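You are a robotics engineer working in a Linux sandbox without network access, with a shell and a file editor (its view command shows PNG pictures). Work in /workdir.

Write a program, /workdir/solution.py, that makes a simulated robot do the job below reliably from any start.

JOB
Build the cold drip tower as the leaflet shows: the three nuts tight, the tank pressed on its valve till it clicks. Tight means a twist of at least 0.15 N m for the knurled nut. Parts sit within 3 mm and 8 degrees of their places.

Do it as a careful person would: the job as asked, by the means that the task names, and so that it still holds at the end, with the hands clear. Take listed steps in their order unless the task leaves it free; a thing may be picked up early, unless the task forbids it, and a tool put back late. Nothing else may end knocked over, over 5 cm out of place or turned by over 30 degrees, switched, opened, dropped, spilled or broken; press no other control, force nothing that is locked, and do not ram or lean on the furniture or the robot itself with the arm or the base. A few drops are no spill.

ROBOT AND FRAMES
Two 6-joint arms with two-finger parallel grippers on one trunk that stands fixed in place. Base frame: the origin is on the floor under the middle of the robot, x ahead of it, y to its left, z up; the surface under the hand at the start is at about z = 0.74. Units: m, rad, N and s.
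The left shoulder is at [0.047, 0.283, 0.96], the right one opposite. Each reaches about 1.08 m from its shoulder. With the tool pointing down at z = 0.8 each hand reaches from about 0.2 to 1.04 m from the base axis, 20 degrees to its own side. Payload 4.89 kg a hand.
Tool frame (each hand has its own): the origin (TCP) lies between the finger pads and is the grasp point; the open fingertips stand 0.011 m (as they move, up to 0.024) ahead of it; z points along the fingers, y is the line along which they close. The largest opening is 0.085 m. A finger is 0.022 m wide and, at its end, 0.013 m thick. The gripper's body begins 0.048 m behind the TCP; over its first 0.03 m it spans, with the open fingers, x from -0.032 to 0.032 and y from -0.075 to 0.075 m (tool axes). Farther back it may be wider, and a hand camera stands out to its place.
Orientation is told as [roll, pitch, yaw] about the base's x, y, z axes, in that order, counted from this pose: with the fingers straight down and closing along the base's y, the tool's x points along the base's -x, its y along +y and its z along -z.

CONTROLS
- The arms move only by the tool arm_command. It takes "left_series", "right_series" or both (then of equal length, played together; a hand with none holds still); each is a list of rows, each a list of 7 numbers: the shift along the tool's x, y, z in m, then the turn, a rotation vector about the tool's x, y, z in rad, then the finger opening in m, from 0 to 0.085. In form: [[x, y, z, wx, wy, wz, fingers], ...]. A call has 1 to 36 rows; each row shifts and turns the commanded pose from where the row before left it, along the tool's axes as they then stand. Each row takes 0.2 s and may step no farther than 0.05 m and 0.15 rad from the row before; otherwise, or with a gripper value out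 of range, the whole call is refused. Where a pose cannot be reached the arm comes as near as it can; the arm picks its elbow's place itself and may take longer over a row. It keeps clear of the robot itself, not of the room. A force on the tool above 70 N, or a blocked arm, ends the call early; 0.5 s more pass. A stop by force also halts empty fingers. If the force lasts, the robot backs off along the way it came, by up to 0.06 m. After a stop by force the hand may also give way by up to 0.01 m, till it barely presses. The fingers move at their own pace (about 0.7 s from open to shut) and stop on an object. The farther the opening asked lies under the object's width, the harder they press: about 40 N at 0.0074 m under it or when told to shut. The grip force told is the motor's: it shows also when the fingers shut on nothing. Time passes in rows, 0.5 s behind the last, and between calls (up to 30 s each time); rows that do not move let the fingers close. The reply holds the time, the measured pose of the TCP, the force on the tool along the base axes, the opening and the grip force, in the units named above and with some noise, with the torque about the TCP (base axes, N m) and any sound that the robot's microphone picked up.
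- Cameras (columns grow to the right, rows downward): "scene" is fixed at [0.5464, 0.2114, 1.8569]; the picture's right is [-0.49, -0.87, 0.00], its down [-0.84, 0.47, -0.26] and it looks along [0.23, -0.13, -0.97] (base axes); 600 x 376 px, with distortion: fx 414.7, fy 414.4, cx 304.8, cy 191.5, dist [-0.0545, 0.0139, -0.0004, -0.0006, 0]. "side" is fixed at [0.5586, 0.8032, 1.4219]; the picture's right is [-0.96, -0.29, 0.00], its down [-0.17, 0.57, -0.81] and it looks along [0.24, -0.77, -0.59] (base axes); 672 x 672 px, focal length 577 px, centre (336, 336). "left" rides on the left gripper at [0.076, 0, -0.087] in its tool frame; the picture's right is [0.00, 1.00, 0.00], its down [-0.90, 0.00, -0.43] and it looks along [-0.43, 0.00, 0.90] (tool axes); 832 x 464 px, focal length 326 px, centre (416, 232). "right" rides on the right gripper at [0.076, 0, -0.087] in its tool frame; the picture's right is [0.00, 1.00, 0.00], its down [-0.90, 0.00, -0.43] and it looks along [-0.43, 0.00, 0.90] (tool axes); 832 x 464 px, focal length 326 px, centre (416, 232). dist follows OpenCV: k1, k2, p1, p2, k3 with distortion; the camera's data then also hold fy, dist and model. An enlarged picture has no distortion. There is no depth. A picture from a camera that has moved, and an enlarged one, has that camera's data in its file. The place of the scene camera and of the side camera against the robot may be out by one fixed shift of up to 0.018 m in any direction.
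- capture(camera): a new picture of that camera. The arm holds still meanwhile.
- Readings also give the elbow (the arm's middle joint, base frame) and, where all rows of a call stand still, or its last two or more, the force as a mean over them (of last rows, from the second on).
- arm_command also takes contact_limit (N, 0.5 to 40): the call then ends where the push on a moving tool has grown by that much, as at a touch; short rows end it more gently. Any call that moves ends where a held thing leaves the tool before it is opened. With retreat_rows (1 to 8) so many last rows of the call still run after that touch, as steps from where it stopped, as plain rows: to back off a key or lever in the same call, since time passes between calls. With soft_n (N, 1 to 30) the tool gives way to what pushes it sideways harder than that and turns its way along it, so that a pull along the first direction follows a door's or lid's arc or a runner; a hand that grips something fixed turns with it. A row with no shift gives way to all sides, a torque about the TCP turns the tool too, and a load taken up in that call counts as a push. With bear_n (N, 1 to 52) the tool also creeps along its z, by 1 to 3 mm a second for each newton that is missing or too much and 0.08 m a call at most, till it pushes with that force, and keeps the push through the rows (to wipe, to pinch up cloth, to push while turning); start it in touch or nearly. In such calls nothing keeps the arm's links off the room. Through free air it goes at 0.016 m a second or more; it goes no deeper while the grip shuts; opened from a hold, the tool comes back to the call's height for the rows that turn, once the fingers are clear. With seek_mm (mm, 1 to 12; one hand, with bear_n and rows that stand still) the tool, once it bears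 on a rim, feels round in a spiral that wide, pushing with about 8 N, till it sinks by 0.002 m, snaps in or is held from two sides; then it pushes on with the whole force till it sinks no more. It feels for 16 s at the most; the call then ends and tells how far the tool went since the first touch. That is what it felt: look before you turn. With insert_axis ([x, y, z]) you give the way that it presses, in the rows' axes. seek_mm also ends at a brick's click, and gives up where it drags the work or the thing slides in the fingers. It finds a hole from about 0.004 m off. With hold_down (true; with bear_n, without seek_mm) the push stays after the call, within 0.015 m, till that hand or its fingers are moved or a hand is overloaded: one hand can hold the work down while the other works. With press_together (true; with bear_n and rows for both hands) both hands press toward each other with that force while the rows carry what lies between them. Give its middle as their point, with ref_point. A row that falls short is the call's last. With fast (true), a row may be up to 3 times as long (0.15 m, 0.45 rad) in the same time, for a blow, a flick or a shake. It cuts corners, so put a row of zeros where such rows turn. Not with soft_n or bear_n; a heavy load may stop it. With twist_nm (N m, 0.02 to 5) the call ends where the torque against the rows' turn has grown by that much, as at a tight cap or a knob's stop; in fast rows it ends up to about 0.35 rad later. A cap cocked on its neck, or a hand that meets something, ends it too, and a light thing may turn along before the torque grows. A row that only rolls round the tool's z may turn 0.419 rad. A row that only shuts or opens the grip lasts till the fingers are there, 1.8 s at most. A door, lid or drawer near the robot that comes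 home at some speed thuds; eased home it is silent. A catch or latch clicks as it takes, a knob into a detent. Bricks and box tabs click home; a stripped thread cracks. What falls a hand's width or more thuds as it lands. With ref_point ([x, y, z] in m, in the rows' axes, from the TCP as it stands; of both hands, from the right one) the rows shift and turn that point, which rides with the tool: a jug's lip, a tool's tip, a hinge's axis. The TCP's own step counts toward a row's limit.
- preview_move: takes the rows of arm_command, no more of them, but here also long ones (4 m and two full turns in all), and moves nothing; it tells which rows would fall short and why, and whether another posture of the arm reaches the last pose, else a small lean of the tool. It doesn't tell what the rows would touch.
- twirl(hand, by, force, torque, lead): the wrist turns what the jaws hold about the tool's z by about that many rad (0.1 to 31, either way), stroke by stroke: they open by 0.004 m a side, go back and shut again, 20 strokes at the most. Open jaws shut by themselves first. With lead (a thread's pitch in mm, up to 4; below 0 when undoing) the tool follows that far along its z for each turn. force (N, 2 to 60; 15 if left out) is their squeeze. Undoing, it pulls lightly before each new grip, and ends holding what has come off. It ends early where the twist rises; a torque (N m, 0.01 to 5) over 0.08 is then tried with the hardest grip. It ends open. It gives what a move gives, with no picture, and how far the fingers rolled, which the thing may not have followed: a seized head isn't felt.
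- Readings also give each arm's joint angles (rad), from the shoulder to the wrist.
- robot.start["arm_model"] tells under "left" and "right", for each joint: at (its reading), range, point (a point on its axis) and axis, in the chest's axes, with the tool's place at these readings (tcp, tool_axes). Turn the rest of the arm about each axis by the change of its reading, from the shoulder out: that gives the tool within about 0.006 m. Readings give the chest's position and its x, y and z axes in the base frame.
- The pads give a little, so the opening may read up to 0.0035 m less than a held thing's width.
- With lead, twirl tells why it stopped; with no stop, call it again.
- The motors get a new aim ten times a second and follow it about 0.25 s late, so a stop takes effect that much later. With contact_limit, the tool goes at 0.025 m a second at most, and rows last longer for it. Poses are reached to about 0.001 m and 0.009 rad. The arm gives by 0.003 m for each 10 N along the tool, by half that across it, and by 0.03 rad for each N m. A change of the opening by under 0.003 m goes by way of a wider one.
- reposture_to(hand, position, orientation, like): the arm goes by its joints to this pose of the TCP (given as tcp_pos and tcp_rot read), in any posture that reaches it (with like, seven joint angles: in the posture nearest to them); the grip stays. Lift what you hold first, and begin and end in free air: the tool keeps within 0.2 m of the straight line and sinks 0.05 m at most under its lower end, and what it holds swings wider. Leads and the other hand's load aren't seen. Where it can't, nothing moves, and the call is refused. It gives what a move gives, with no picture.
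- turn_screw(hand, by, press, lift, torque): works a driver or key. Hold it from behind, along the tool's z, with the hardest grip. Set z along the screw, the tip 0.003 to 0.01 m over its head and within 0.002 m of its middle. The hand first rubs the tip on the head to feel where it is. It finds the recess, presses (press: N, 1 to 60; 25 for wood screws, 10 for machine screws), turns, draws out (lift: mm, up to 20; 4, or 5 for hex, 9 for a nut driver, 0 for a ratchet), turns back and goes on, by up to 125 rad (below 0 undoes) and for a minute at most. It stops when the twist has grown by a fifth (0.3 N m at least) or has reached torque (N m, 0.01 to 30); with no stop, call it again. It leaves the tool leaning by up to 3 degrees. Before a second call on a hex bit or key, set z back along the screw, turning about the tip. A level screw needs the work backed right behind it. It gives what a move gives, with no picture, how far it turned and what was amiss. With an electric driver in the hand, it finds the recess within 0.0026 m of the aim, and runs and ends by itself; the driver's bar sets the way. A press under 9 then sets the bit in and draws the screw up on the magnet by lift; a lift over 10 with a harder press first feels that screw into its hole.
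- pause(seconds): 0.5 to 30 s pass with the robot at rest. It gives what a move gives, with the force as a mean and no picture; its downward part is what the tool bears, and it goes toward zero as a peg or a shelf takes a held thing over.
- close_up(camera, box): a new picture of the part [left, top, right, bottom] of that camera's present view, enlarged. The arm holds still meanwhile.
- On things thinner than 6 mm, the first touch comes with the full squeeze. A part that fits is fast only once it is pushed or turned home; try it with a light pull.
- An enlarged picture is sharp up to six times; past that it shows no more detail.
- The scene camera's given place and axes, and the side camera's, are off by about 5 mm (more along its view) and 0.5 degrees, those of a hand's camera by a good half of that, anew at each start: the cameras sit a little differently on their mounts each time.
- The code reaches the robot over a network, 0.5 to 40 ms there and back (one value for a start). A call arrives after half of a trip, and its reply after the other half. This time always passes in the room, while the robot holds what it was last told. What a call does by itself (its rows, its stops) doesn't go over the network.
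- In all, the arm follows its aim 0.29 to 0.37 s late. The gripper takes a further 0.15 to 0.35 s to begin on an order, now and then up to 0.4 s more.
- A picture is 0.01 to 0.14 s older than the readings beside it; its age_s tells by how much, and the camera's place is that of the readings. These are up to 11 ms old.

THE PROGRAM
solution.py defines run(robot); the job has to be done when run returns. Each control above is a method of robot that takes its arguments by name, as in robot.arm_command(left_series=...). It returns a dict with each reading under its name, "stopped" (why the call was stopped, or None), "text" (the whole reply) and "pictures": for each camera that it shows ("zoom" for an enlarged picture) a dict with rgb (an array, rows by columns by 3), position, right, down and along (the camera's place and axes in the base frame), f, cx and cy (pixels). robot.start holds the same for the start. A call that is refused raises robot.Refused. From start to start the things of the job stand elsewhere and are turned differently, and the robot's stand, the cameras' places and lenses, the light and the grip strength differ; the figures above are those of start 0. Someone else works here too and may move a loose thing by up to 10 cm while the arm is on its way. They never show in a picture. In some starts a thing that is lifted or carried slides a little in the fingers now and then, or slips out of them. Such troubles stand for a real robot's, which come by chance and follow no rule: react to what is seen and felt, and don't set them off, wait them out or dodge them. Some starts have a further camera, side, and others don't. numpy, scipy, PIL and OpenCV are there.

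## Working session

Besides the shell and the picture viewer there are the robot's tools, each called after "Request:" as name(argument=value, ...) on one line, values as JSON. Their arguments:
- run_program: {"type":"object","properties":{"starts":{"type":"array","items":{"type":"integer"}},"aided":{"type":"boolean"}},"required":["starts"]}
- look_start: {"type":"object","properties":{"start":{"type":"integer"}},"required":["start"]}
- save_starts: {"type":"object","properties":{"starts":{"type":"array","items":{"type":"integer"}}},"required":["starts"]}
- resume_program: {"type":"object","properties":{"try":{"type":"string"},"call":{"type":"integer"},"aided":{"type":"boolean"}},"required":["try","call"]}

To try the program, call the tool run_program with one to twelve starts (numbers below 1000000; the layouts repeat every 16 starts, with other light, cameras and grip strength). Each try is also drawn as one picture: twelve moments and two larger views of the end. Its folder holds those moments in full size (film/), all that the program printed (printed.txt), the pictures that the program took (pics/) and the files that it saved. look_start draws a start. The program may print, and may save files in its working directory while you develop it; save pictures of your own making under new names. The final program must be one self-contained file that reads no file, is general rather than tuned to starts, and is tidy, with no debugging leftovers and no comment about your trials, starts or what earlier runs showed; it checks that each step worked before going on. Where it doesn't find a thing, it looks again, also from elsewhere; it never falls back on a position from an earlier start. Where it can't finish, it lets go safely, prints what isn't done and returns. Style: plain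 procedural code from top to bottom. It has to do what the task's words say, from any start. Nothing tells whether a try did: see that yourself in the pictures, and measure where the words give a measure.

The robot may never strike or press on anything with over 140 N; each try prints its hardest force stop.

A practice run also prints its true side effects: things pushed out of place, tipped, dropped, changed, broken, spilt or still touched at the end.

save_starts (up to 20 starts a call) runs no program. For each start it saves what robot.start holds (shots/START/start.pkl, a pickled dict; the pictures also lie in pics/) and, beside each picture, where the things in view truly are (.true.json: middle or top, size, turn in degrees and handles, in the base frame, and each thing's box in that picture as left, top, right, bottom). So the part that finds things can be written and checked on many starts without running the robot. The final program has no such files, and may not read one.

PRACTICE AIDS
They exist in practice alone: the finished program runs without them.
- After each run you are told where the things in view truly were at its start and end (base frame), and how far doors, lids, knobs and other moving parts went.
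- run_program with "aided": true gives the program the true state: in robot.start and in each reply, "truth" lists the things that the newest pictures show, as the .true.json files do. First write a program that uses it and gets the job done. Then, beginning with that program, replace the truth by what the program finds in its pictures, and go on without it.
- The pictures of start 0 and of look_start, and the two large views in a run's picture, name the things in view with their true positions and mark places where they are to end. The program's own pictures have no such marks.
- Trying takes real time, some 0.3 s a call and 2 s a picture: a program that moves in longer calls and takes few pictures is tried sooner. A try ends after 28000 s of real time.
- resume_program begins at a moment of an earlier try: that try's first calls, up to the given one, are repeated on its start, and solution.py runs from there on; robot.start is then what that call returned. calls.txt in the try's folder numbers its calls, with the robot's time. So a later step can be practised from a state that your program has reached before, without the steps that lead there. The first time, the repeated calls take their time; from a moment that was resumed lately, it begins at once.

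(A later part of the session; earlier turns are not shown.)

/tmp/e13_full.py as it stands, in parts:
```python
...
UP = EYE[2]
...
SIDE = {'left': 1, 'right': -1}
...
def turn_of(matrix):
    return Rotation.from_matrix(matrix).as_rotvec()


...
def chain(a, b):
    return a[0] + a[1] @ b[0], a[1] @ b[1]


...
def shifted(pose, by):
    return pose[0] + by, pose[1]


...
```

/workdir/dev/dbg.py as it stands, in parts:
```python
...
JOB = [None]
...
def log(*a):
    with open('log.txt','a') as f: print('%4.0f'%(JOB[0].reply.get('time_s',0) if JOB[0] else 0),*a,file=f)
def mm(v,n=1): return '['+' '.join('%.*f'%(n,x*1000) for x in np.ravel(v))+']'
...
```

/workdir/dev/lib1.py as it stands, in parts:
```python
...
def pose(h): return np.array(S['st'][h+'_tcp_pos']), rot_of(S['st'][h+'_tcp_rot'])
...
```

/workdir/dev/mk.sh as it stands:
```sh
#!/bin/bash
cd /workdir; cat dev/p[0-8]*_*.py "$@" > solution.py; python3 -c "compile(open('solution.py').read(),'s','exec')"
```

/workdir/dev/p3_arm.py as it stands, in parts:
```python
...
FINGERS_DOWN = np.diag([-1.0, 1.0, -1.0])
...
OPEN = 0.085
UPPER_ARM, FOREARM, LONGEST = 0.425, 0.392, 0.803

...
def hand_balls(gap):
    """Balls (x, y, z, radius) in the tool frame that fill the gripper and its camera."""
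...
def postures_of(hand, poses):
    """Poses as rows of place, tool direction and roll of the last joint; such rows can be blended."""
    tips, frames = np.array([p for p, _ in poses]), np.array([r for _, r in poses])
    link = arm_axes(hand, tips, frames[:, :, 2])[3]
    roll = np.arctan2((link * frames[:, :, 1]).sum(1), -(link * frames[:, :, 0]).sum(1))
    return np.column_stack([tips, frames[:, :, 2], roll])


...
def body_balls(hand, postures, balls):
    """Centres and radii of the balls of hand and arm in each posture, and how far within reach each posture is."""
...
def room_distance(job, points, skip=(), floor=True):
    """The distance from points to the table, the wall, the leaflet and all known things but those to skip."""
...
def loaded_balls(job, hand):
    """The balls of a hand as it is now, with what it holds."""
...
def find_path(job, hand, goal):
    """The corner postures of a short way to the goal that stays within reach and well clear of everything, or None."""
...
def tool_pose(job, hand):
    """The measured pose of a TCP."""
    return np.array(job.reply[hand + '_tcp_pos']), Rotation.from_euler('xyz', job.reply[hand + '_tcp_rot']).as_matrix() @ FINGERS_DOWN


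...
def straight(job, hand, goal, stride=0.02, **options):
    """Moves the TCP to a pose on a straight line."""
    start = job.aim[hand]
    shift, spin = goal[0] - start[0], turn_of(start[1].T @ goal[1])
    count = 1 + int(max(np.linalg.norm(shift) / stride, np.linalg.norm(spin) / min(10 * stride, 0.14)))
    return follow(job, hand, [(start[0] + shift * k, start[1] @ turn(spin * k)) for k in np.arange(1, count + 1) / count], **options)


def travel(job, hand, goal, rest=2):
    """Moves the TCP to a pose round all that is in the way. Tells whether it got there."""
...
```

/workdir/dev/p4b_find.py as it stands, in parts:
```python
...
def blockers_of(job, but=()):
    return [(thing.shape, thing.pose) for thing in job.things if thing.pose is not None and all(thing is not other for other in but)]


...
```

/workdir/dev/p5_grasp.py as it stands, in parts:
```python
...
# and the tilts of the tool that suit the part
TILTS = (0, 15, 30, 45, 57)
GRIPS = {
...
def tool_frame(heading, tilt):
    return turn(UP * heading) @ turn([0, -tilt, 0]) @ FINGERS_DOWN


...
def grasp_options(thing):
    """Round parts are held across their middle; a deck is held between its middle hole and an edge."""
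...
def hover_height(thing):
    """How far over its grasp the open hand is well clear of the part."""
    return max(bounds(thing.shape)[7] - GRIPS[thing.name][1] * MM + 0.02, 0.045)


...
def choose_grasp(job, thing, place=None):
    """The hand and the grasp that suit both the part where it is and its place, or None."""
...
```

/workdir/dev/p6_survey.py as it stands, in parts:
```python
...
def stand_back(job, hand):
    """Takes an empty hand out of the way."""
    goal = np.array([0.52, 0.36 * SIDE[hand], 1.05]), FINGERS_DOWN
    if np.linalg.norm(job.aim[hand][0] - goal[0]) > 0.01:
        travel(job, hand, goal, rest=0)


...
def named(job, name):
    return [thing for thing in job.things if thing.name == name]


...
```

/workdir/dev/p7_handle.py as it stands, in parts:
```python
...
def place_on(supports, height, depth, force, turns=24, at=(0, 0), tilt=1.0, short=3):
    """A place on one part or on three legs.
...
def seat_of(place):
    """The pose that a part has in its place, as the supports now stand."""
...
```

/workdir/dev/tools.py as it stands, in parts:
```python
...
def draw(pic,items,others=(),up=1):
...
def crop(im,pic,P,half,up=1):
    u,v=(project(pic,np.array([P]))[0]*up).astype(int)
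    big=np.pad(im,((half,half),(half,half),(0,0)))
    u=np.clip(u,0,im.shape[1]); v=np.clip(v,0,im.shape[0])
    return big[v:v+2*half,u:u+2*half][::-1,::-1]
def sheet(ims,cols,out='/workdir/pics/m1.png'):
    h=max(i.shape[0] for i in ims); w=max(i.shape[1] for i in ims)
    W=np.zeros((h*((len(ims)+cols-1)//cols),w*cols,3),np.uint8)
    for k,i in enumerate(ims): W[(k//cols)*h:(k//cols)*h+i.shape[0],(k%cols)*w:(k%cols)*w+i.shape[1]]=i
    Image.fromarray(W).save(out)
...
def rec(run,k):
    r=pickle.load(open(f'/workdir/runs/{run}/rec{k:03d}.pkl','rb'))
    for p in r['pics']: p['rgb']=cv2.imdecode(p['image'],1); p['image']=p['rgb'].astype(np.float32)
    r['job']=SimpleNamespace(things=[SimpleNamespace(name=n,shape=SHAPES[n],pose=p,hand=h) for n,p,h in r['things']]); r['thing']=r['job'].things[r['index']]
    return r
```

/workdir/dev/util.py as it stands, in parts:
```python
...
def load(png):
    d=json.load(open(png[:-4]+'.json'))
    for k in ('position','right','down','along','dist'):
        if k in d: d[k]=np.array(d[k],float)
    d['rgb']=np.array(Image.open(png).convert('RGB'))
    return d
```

View /workdir/pics/m1.png

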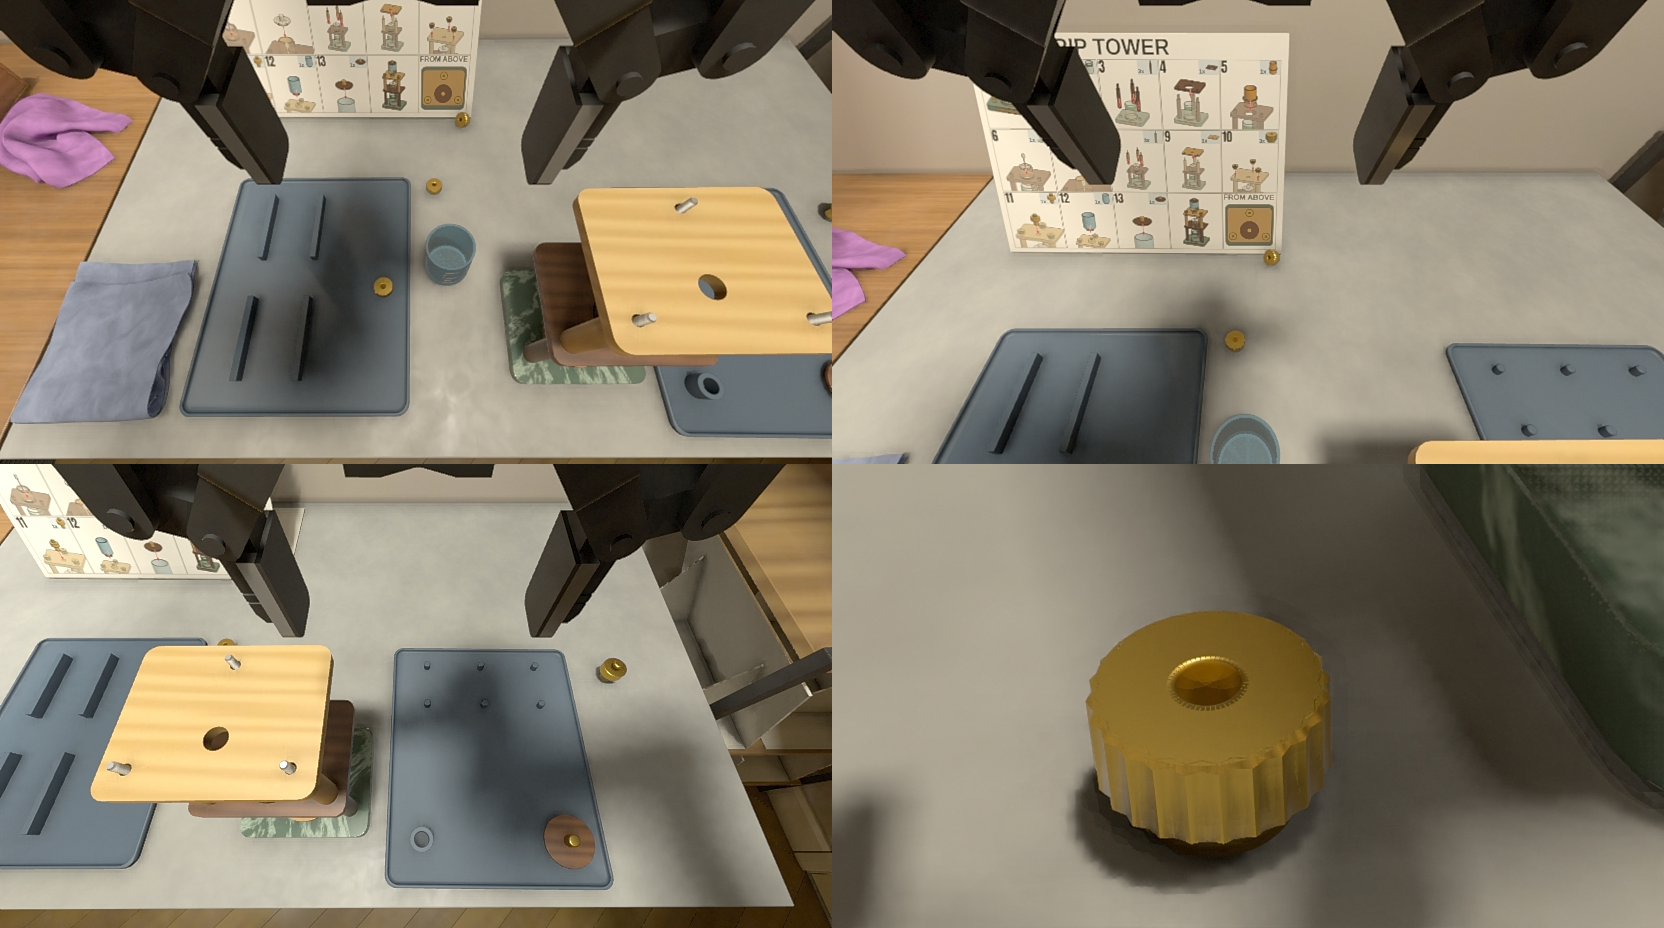

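```bash
cd /workdir; cat > dev/x2.py <<'EOF'
def build(job):
    JOB[0]=job; h='right'; stand_back(job,'left')
    for tilt,head in ((57,0.0),(65,0.0),(45,0.0),(57,0.3)):
        F=tool_frame(head,np.radians(tilt))
        log('go',travel(job,h,(np.array([1.0,-0.306,0.95]),F)))
        for x in np.arange(1.06,1.16,0.008):
            g=(np.array([x,-0.306,0.93]),F)
            r=straight(job,h,g,0.01,rest=1)
            sp=body_balls(h,postures_of(h,[g]),np.zeros((1,4)))[2][0]; now=tool_pose(job,h)
            log(tilt,head,'x %.3f'%x,'len %.1f'%((LONGEST-sp)*1000),r,mm(now[0]-g[0]),mm(turn_of(now[1]@F.T)),'elbow',job.reply['right_joint angles'][3])
            if r: break
        straight(job,h,(np.array([1.0,-0.306,0.95]),F))
EOF
dev/mk.sh dev/dbg.py dev/x2.py
cat > /tmp/d.py <<'EOF'
exec(open('/workdir/dev/tools.py').read())
def state(run,tag,nth=0):
    n=[int(l.split()[2]) for l in open(f'/workdir/runs/{run}/log.txt') if 'STATE' in l and l.strip().endswith(tag)][nth]
    job=SimpleNamespace(**pickle.load(open(f'/workdir/runs/{run}/state{n:04d}.pkl','rb')))
    job.reply={h+'_finger_gap':job.gap[h] for h in SIDE}
    return job
EOF
cat /tmp/d.py | tail -n +2 >> dev/tools.py
cat > /tmp/d.py <<'EOF'
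exec(open('/workdir/dev/tools.py').read())
job=state('025_start128','cup'); t=named(job,'cup')[0]
opts=grasp_options(t)
for h in SIDE:
    P=postures_of(h,[chain(t.pose,o.pose) for o in opts]); c,r,sp=body_balls(h,P,hand_balls(opts[0].opening))
    room=room_distance(job,c,[t])-r
    for k in np.argsort(-sp)[:14]:
        if sp[k]>-0.01: print(h,'tilt %.0f head %.0f spare %.0f room %.0f'%(np.degrees(opts[k].tilt),np.degrees(np.arctan2(P[k,4],P[k,3])),sp[k]*1000,room[k].min()*1000),'ball',room[k].argmin(),'of',len(r),(c[k,room[k].argmin()]*1000).round(),r[room[k].argmin()])
EOF
python3 /tmp/d.py
```

```text
right tilt 57 head 15 spare 34 room -28 ball 82 of 91 [ 805. -266.  850.] 0.07
right tilt 57 head 30 spare 34 room -26 ball 82 of 91 [ 814. -317.  852.] 0.07
right tilt 57 head 15 spare 27 room -35 ball 82 of 91 [ 813. -264.  850.] 0.07
right tilt 57 head 30 spare 26 room -32 ball 81 of 91 [ 825. -338.  852.] 0.06
right tilt 57 head 0 spare 21 room -24 ball 82 of 91 [ 806. -211.  851.] 0.07
right tilt 57 head 45 spare 21 room -43 ball 82 of 91 [ 833. -361.  858.] 0.07
right tilt 45 head 15 spare 16 room -14 ball 82 of 91 [ 828. -259.  905.] 0.07
right tilt 45 head 30 spare 16 room -3 ball 82 of 91 [ 836. -300.  907.] 0.07
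right tilt -57 head 45 spare 14 room -51 ball 82 of 91 [ 840. -356.  858.] 0.07
right tilt 57 head 45 spare 14 room -51 ball 82 of 91 [ 840. -356.  858.] 0.07
right tilt 57 head 0 spare 13 room -29 ball 82 of 91 [ 813. -211.  851.] 0.07
right tilt 45 head 0 spare 6 room -5 ball 82 of 91 [ 829. -215.  906.] 0.07
right tilt 45 head 44 spare 5 room -8 ball 82 of 91 [ 852. -335.  914.] 0.07
right tilt -45 head 44 spare 5 room -8 ball 82 of 91 [ 852. -335.  914.] 0.07
```

Request:
run_program(starts=[27], aided=true)

```text
start 27: the program ran to its end; ended at 74 s after 53 calls; force stops 0; side effects: none; picture: runs/026_start27/film.png
truly, at the start (base frame, m): tower base middle [0.768, 0.075, 0.757], turned 6.0 degrees; dark leg middle [0.928, -0.085, 0.807], turned -90.0 degrees; pale leg middle [0.866, -0.085, 0.798], turned -90.0 degrees; dark leg middle [0.928, -0.165, 0.807], turned -90.0 degrees; pale leg middle [0.866, -0.165, 0.798], turned -90.0 degrees; dark leg middle [0.928, -0.245, 0.807], turned -90.0 degrees; pale leg middle [0.866, -0.245, 0.798], turned -90.0 degrees; dark deck middle [0.875, 0.43, 0.766], turned -90.0 degrees; pale deck middle [0.725, 0.43, 0.766], turned -90.0 degrees; coffee carafe middle [0.785, -0.253, 0.783], turned -90.0 degrees; filter cup middle [0.695, -0.246, 0.778], turned -171.0 degrees; filter sieve middle [0.797, -0.09, 0.772], turned 26.0 degrees; shower plate middle [0.757, 0.236, 0.751], turned 178.0 degrees; drip valve middle [0.904, -0.304, 0.761], turned -50.0 degrees; tank lid middle [0.707, -0.351, 0.751], turned -23.0 degrees; knurled nut middle [0.728, 0.308, 0.753], turned 47.0 degrees
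truly, at the end (base frame, m): tower base middle [0.768, 0.075, 0.757], turned 6.0 degrees; dark leg middle [0.928, -0.085, 0.807], turned -90.0 degrees; pale leg middle [0.866, -0.085, 0.798], turned -90.0 degrees; dark leg middle [0.928, -0.165, 0.807], turned -90.0 degrees; pale leg middle [0.866, -0.165, 0.798], turned -90.0 degrees; dark leg middle [0.928, -0.245, 0.807], turned -90.0 degrees; pale leg middle [0.866, -0.245, 0.798], turned -90.0 degrees; dark deck middle [0.875, 0.43, 0.766], turned -90.0 degrees; pale deck middle [0.725, 0.43, 0.766], turned -90.0 degrees; coffee carafe middle [0.785, -0.253, 0.783], turned -90.0 degrees; filter cup middle [0.695, -0.246, 0.778], turned -171.0 degrees; filter sieve middle [0.797, -0.09, 0.772], turned 26.0 degrees; shower plate middle [0.757, 0.236, 0.751], turned 178.0 degrees; drip valve middle [0.904, -0.304, 0.761], turned -50.0 degrees; tank lid middle [0.707, -0.351, 0.751], turned -23.0 degrees; knurled nut middle [0.728, 0.308, 0.753], turned 47.0 degrees
```

```bash
cd /workdir; cut -c1-130 runs/026_start27/log.txt | awk '$7>785 || /go/'; cat > /tmp/d.py <<'EOF'
exec(open('/workdir/dev/tools.py').read())
job=state('025_start45','lid'); t=named(job,'lid')[0]
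opts=grasp_options(t)
for h in SIDE:
    P=postures_of(h,[chain(t.pose,o.pose) for o in opts]); c,r,sp=body_balls(h,P,hand_balls(opts[0].opening))
    room=room_distance(job,c,[t])-r
    for k in np.argsort(-sp)[:8]:
        if sp[k]>-0.03: print(h,'tilt %.0f head %.0f spare %.0f room %.0f'%(np.degrees(opts[k].tilt),np.degrees(np.arctan2(P[k,4],P[k,3])),sp[k]*1000,room[k].min()*1000),'ball',room[k].argmin(),'of',len(r),(c[k,room[k].argmin()]*1000).round(),r[room[k].argmin()])
EOF
python3 /tmp/d.py
```

```text
   5 go True
  14 57 0.0 x 1.108 len 787.8 None [0.1 -0.4 0.8] [2.7 1.8 -2.8] elbow 0.536
  15 57 0.0 x 1.116 len 795.9 None [0.2 -0.3 1.4] [2.7 1.8 -2.8] elbow 0.452
  16 57 0.0 x 1.124 len 803.9 None [-0.1 0.3 1.4] [2.7 1.8 -2.8] elbow 0.358
  17 57 0.0 x 1.132 len 811.9 None [-0.1 -0.2 0.8] [2.7 1.8 -2.8] elbow 0.222
  18     ! right ['right hand out of reach, approached as far as the arm can: row 1 (row 1: joint 3 at its end (1 is at the should
  18 57 0.0 x 1.140 len 819.9 the arm fell short [-3.6 -0.2 1.3] [2.7 1.8 -2.8] elbow 0.054
  22 go True
  32 65 0.0 x 1.116 len 791.6 None [1.2 0.1 -0.9] [-2.9 -1.6 3.7] elbow 0.49
  33 65 0.0 x 1.124 len 799.7 None [1.0 -0.7 -0.7] [-2.9 -1.6 3.7] elbow 0.403
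  34 65 0.0 x 1.132 len 807.7 None [1.8 -0.3 -0.4] [-2.9 -1.6 3.7] elbow 0.278
  35 65 0.0 x 1.140 len 815.7 None [1.4 -0.8 -1.1] [-2.9 -1.6 3.7] elbow 0.042
  36     ! right ['right hand out of reach, approached as far as the arm can: row 1 (row 1: joint 3 at its end (1 is at the should
  36 65 0.0 x 1.148 len 823.7 the arm fell short [-6.6 -0.8 -1.2] [-2.9 -1.6 3.7] elbow 0.044
  40 go True
  47 45 0.0 x 1.092 len 790.4 None [0.3 1.4 0.1] [-0.0 -1.6 -3.0] elbow 0.508
  48 45 0.0 x 1.100 len 798.4 None [0.4 0.6 0.0] [1.4 -1.6 -1.6] elbow 0.424
  49 45 0.0 x 1.108 len 806.4 None [-0.2 0.7 -0.1] [-0.0 -1.6 -3.0] elbow 0.325
  50 45 0.0 x 1.116 len 814.4 None [0.2 1.2 -0.6] [0.0 0.4 -3.0] elbow 0.15
  51     ! right ['right hand out of reach, approached as far as the arm can: row 1 (row 1: joint 3 at its end (1 is at the should
  51 45 0.0 x 1.124 len 822.4 the arm fell short [-5.2 1.0 -0.2] [1.4 -1.6 -2.6] elbow 0.031
  55 go True
  64 57 0.3 x 1.108 len 788.0 None [-0.2 -1.0 1.0] [-0.5 1.8 -0.0] elbow 0.534
  65 57 0.3 x 1.116 len 796.1 None [-0.5 -0.4 0.7] [-0.5 1.8 -0.0] elbow 0.457
  66 57 0.3 x 1.124 len 804.2 None [0.0 -0.5 0.3] [-0.5 1.8 -0.0] elbow 0.354
  68 57 0.3 x 1.132 len 812.3 None [0.3 -0.2 0.7] [-0.5 1.8 -0.0] elbow 0.204
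  68     ! right ['right hand out of reach, approached as far as the arm can: row 1 (row 1: joint 3 at its end (1 is at the should
  68 57 0.3 x 1.140 len 820.4 the arm fell short [-3.3 -0.8 0.0] [-0.5 1.8 -2.0] elbow 0.047
right tilt 57 head 14 spare 13 room -6 ball 68 of 91 [ 977. -343.  757.] 0.023
right tilt 57 head -1 spare 11 room -6 ball 68 of 91 [ 973. -306.  757.] 0.023
right tilt 57 head 14 spare 9 room -6 ball 68 of 91 [ 982. -342.  757.] 0.023
right tilt 57 head -1 spare 7 room -6 ball 68 of 91 [ 977. -306.  757.] 0.023
right tilt 57 head 29 spare 1 room -5 ball 68 of 91 [ 992. -377.  758.] 0.023
right tilt -45 head 14 spare -1 room 11 ball 34 of 91 [1109. -288.  755.] 0.004
right tilt 45 head 14 spare -1 room 11 ball 10 of 91 [1109. -288.  755.] 0.004
right tilt 45 head -1 spare -2 room 11 ball 10 of 91 [1114. -287.  755.] 0.004
```

```bash
cd /workdir; sed -i 's/0.425, 0.392, 0.803/0.425, 0.392, 0.813/' dev/p3_arm.py; sed -i 's/^TILTS = (0, 15, 30, 45, 57)/TILTS = (0, 15, 30, 38, 45, 57)/' dev/p5_grasp.py; cat > /tmp/d.py <<'EOF'
exec(open('/workdir/dev/tools.py').read())
import time
st=pickle.load(open('/workdir/shots/0/start.pkl','rb')); print([j['range'] for j in st['arm_model']['left']['joints']] if 'joints' in st['arm_model']['left'] else st['arm_model']['left'])
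job=state('025_start42','nut'); t=min(named(job,'nut'),key=lambda t:abs(t.pose[0][1]-0.025)); leg=max(named(job,'pale leg'),key=lambda l:l.pose[0][0])
place=place_on([leg],102,5,3); place.pose=seat_of(place)
h,o=choose_grasp(job,t,place); g=shifted(chain(t.pose,o.pose),UP*hover_height(t)); print(h,np.degrees(o.tilt),g)
job.aim['right']=np.array([0.52,-0.36,1.05]),FINGERS_DOWN; job.aim['left']=np.array([0.52,0.36,1.05]),FINGERS_DOWN
job.gap[h]=o.opening
for z in np.arange(0,0.3,0.03):
    P=postures_of(h,[shifted(g,UP*z)]); c,r,sp=body_balls(h,P,loaded_balls(job,h)); room=room_distance(job,c)-r
    print('%.2f'%z,'room %.0f'%(room.min()*1000),room.argmin(),'spare %.0f'%(sp[0]*1000))
t0=time.time(); print(find_path(job,h,g),time.time()-t0)
EOF
python3 /tmp/d.py
```

```text
{'at': [0.09285, -0.06877, 0.0, 1.77779, 1.70903, 1.5708, 0.09285], 'range': [[-2.96706, 2.96706], [-1.65806, 1.95477], [0.0, 0.0], [0.03491, 2.86234], [-1.15192, 4.76475], [-2.96706, 2.96706], [-3.05433, 3.05433]], 'point': [[0.06, 0.42, 0.0], [0.0472, 0.2826, 0.0], [0.0472, 0.2826, 0.0], [0.0303, 0.4157, 0.424], [0.4169, 0.3797, 0.37], [0.4051, 0.2533, 0.37], [0.5047, 0.244, 0.27]], 'axis': [[0.0, 0.0, -1.0], [0.0928, 0.9957, 0.0], [0.0, 0.0, 0.0], [0.0928, 0.9957, 0.0], [-0.0928, -0.9957, 0.0], [0.9957, -0.0928, 0.0], [0.0, 0.0001, 1.0]], 'slides': [False, False, False, False, False, False, False], 'tcp': [0.5047, 0.244, 0.1279], 'tool_axes': [[-1.0, 0.0001, 0.0], [0.0001, 1.0, -0.0001], [0.0, -0.0001, -1.0]]}
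left 14.999999999999998 (array([0.84861289, 0.02744665, 0.81692171]), array([[ 0.49416413,  0.86539734, -0.08300152],
       [ 0.83901074, -0.49973922, -0.21522477],
       [-0.22773405,  0.03671719, -0.97303086]]))
0.00 room 14 55 spare 40
0.03 room 11 36 spare 36
0.06 room 7 34 spare 30
0.09 room 16 60 spare 24
0.12 room 12 37 spare 16
0.15 room 7 34 spare 8
0.18 room 23 34 spare -2
0.21 room 52 34 spare -13
0.24 room 81 39 spare -24
0.27 room 110 44 spare -37
None 5.090255498886108
```

```bash
cd /workdir; cat > /tmp/d.py <<'EOF'
exec(open('/workdir/dev/tools.py').read())
ims=[]
for k,half in ((48,200),(61,200),(77,230)):
    r=rec('025_start45',k); job=r['job']; t=r['thing']
    for p in r['pics']:
        near=[(o.shape,o.pose) for o in job.things if o.name in('pale leg','pale deck','valve') and np.linalg.norm((o.pose[0]-t.pose[0])[:2])<0.01]
        im=draw(p,[(t.shape,t.pose)]+near,blockers_of(job,[t]+[o for o in job.things if o.name in('pale leg','valve')]),up=2)
        ims.append(crop(im,p,t.pose[0],half,2))
sheet(ims[0::2]+ims[1::2],3)
EOF
python3 /tmp/d.py
```

```text
(no output)
```

View /workdir/pics/m1.png

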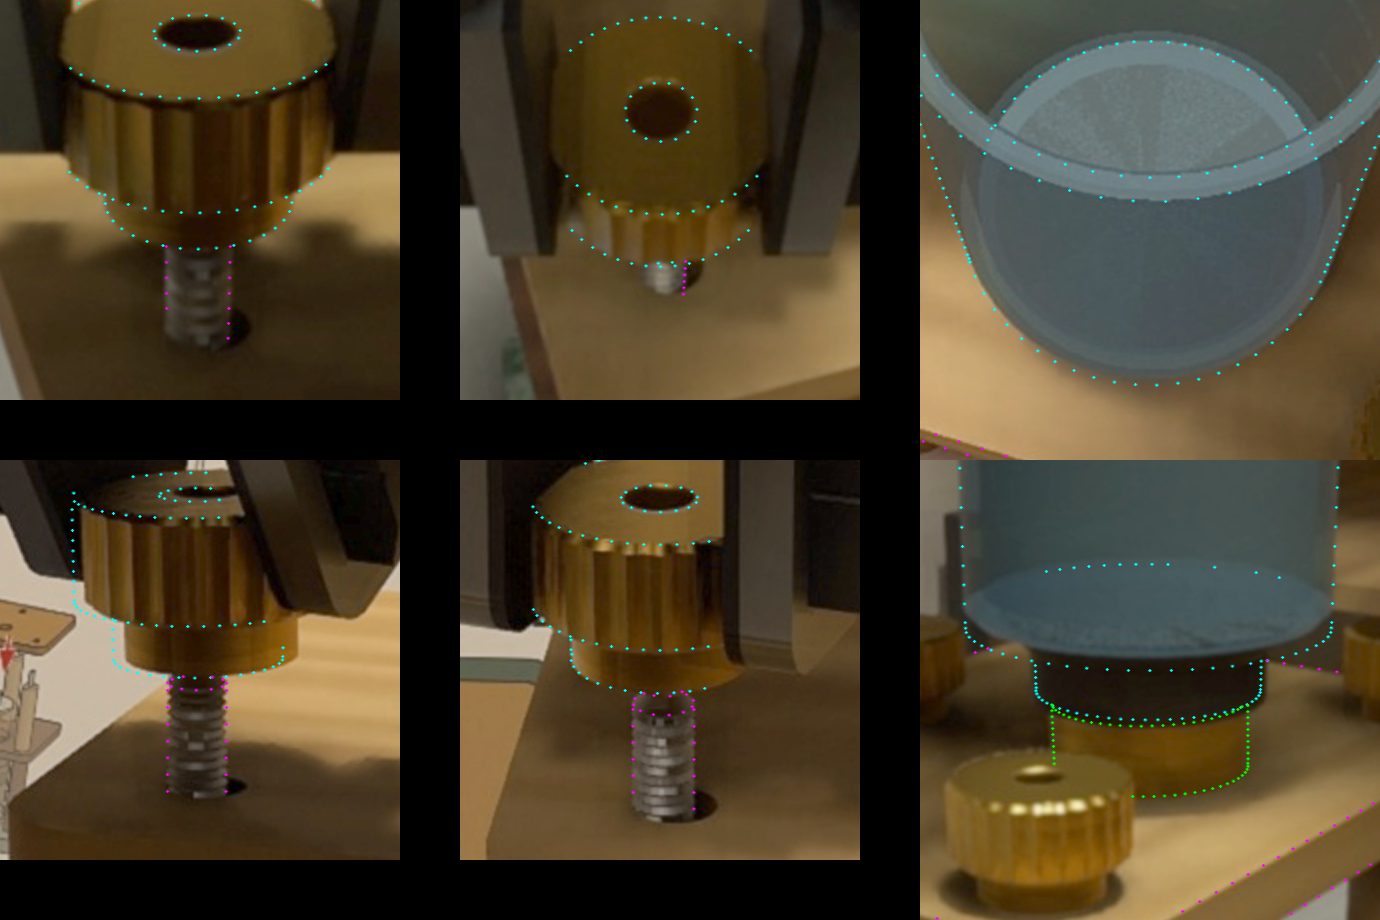

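```bash
cd /workdir; ls dev runs | head -120; wc -l dev/p*.py; cat dev/mk.sh; cat dev/p0_head.py dev/p1_shapes.py
```

```text
dev:
cal.pkl
cal.py
cal2.pkl
dbg.py
e1.py
e10.py
e11.py
e12.py
e13.py
e14.py
e2.py
e3.py
e4.py
e5.py
e6.py
e7.py
e8.py
e9.py
ed.py
lg.sh
lib0.py
lib1.py
lib2.py
meas.py
meas2.py
mk.sh
mont.py
p0_head.py
p1_shapes.py
p2_fit.py
p3_arm.py
p4_look.py
p4b_find.py
p5_grasp.py
p6_survey.py
p7_handle.py
p8_steps.py
rs0.py
showlog.sh
sl.sh
t1.py
t10.py
t11.py
t12.py
t13.py
t14.py
t15.py
t16.py
t17.py
t2.py
t3.py
t4.py
t5.py
t6.py
t7.py
t8.py
t9.py
tools.py
util.py
x1.py
x2.py

runs:
002_start0
003_start0
004_start0
005_start0
006_start0
006_start1
006_start2
006_start3
006_start4
006_start5
006_start6
006_start7
007_start10
007_start11
007_start12
007_start13
007_start14
007_start15
007_start8
007_start9
008_start0
009_start0
010_start0
011_start3
012_start0
013_start0
014_start0
015_start3
016_start3
017_start0
018_start16
019_start0
019_start112
019_start16
019_start32
019_start48
019_start64
019_start80
019_start96
020_start19
020_start23
020_start25
020_start27
021_start21
021_start22
021_start23
021_start27
022_start22
022_start23
022_start27
023_start27
024_start27
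025_start128
025_start35
025_start36
025_start38
   63 dev/p0_head.py
  115 dev/p1_shapes.py
  163 dev/p2_fit.py
  239 dev/p3_arm.py
   80 dev/p4_look.py
  139 dev/p4b_find.py
  108 dev/p5_grasp.py
  100 dev/p6_survey.py
  274 dev/p7_handle.py
  136 dev/p8_steps.py
 1417 total
#!/bin/bash
cd /workdir; cat dev/p[0-8]*_*.py "$@" > solution.py; python3 -c "compile(open('solution.py').read(),'s','exec')"
"""Builds the cold drip tower in the order of its leaflet, with both arms and both hand cameras."""
from types import SimpleNamespace

import cv2
import numpy as np
from scipy import ndimage
from scipy.spatial.distance import cdist
from scipy.spatial.transform import Rotation

MM = 0.001
EYE = np.eye(3)
UP = EYE[2]
TABLE = 0.74
SIDE = {'left': 1, 'right': -1}
OTHER = {'left': 'right', 'right': 'left'}


# ---------------------------------------------------------------- poses: (position, rotation matrix)

def turn(vector):
    return Rotation.from_rotvec(vector).as_matrix()


def turn_of(matrix):
    return Rotation.from_matrix(matrix).as_rotvec()


def unit(v):
    return v / np.maximum(np.linalg.norm(v, axis=-1, keepdims=True), 1e-12)


def upright(x, y, z, yaw=0.0):
    return np.array([x, y, z], float), turn(UP * yaw)


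def chain(a, b):
    return a[0] + a[1] @ b[0], a[1] @ b[1]


def inverse(a):
    return -a[1].T @ a[0], a[1].T


def shifted(pose, by):
    return pose[0] + by, pose[1]


def placed(pose, points):
    return np.asarray(points) @ pose[1].T + pose[0]


def yaw_of(pose):
    return np.arctan2(pose[1][1, 0], pose[1][0, 0])


def lean_of(pose):
    return np.arccos(np.clip(pose[1][2, 2], -1, 1))


def wrap(angle, period=2 * np.pi):
    return (angle + period / 2) % period - period / 2


# ---------------------------------------------------------------- the parts, as stacks of prisms (sizes in mm)

SOLID, HOLE = 0, 1


def slab(half_x, half_y, corner, z0, z1, at=(0, 0), kind=SOLID):
    return (kind,) + tuple(v * MM for v in (at[0], at[1], half_x, half_y, corner, z0, z1))


def disc(radius, z0, z1, at=(0, 0), kind=SOLID):
    return slab(radius, radius, radius, z0, z1, at, kind)


POSTS = [(0, 56.1), (-52.2, -20), (52.2, -20)]
SHAPES = {
    'base': [slab(75, 67.5, 14, 2, 20, (0, 15.5)), disc(35.1, 20, 26.2), disc(30.9, 20, 26.2, kind=HOLE)]
    + [slab(4.9, 4.9, 0.3, 20, 32.6, at) for at in POSTS] + [slab(3.5, 3.5, 0.3, 34, 34, at) for at in POSTS],
    'carafe': [disc(29, 0, 76), disc(29.1, 52, 68), disc(26, 4, 76, kind=HOLE)],
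    'dark leg': [disc(10, 0, 100), slab(5, 5, 0.3, 100, 122.6), slab(3.7, 3.7, 0.3, 124, 124)],
    'dark deck': [slab(69, 56, 11, 0, 10, (0, 17.1)), disc(23.55, 0, 10, kind=HOLE)]
    + [slab(5.5, 5.5, 0.2, 0, 10, at, HOLE) for at in POSTS],
    'cup': [disc(22.9, 0.5, 66), disc(28, 24.3, 29.3), disc(20.2, 4, 66, kind=HOLE)],
    'sieve': [disc(18.8, 0, 3.1), disc(2, 3.1, 41.7), disc(6, 41.7, 53.5)],
    'plate': [disc(18.8, 0, 5.6), disc(24.6, 5.6, 8.4), disc(6.9, 8.4, 22.2)],
    'pale leg': [disc(10, 0, 85), disc(2.9, 85, 105.5), disc(2, 107, 107)],
    'pale deck': [slab(69, 56, 11, 0, 10, (0, 17.1)), disc(8.3, 0, 10, kind=HOLE)]
    + [disc(3.8, 0, 10, at, HOLE) for at in POSTS],
    'nut': [disc(8.3, 0, 5.8), disc(12, 5.8, 16), disc(3.6, 16, 16, kind=HOLE)],
    'valve': [disc(2, 0, 0), disc(7.7, 5, 20.4), disc(15.9, 20.4, 31.8), disc(6.9, 31.8, 41.4)],
    'tank': [disc(18.1, 0, 10.5), disc(29, 10.5, 76.5), disc(26.5, 15, 76.5, kind=HOLE)],
    'lid': [disc(24, 0, 5.8), disc(29.7, 5.8, 8.7), disc(6.9, 8.7, 22.5)],
}
ANGULAR = ('base', 'dark deck', 'pale deck', 'dark leg')


def prism_distance(prism, points):
    """Signed distance from points to one prism, in the frame of its part."""
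    _, x, y, half_x, half_y, corner, z0, z1 = prism
    dx = np.abs(points[..., 0] - x) - (half_x - corner)
    dy = np.abs(points[..., 1] - y) - (half_y - corner)
    side = np.hypot(np.maximum(dx, 0), np.maximum(dy, 0)) + np.minimum(np.maximum(dx, dy), 0) - corner
    end = np.maximum(z0 - points[..., 2], points[..., 2] - z1)
    return np.hypot(np.maximum(side, 0), np.maximum(end, 0)) + np.minimum(np.maximum(side, end), 0)


def perimeter(prism):
    _, x, y, half_x, half_y, corner, _, _ = prism
    angle = (np.arange(97) + 0.5) * np.pi / 48
    way = np.stack([np.cos(angle), np.sin(angle)], 1)
    return np.sign(way) * [half_x - corner, half_y - corner] + corner * way + [x, y]


def outline(prism):
    """Evenly spaced points round a prism, and the tangents there."""
    line = perimeter(prism)
    along = np.concatenate([[0], np.cumsum(np.linalg.norm(np.diff(line, axis=0), axis=1))])
    count = int(along[-1] / np.clip(along[-1] / 60, 1.5 * MM, 4 * MM))
    at = (np.arange(count) + 0.5) * along[-1] / count
    ahead, behind = (np.stack([np.interp(at + step, along, line[:, k]) for k in (0, 1)], 1) for step in (0.3 * MM, -0.3 * MM))
    return (ahead + behind) / 2, unit(ahead - behind)


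def model_edges(shape, eye):
    """Points and tangents on the rims of a shape and on its side outlines as seen from the eye."""
    points, tangents = [], []
    for prism in shape:
        kind, x, y, _, _, _, z0, z1 = prism
        rim, way = outline(prism)
        for z in {z0, z1}:
            points.append(np.column_stack([rim, np.full(len(rim), z)]))
            tangents.append(np.column_stack([way, np.zeros(len(rim))]))
        if kind != HOLE and z1 - z0 > 3 * MM and prism_distance(prism, np.array([eye[0], eye[1], z0 + MM])) > 5 * MM:
            line = perimeter(prism)
            bearing = wrap(np.arctan2(line[:, 1] - eye[1], line[:, 0] - eye[0]) - np.arctan2(y - eye[1], x - eye[0]))
            heights = np.arange(z0 + MM, z1 - 0.5 * MM, np.clip((z1 - z0) / 12, MM, 3 * MM))
            for corner in line[[bearing.argmin(), bearing.argmax()]]:
                points.append(np.column_stack([np.tile(corner, (len(heights), 1)), heights]))
                tangents.append(np.tile(UP, (len(heights), 1)))
    return np.vstack(points), np.vstack(tangents)


def bounds(shape):
    """A box round a shape."""
    return (SOLID, 0, 0, max(abs(p[1]) + p[3] for p in shape), max(abs(p[2]) + p[4] for p in shape), 0,
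            min(p[6] for p in shape), max(p[7] for p in shape))


def middle_of(thing):
    return UP * bounds(thing.shape)[7] / 2


def box_crossing(prism, points, rays):
    """At what shares of their lengths the rays from the points enter and leave the box round a prism."""
    _, x, y, half_x, half_y, _, z0, z1 = prism
    ends = (np.array([[[x - half_x, y - half_y, z0]], [[x + half_x, y + half_y, z1]]]) - points) / (rays + 1e-12)
    return np.maximum(ends.min(0).max(1), 0.003), np.minimum(ends.max(0).min(1), 1)


def hidden(points, eye, shape, pose):
    """Which of the points the shape hides from the eye."""
    points, eye = placed(inverse(pose), points), placed(inverse(pose), eye)
    rays, result = eye - points, np.zeros(len(points), bool)
    if np.less(*box_crossing(bounds(shape), points, rays)).any():
        for k, prism in enumerate(shape):
            enter, leave = box_crossing(prism, points, rays)
            through = (enter < leave) & ~result
            if prism[0] == SOLID and through.any():
                samples = points[through, None] + rays[through, None] * np.linspace(enter[through], leave[through], 12).T[..., None]
                inside = prism_distance(prism, samples) < -0.1 * MM
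                for hole in shape[k:]:
                    if hole[0] == HOLE:
                        inside &= prism_distance(hole, samples) > 0.1 * MM
                result[through] = inside.any(1)
    return result
```

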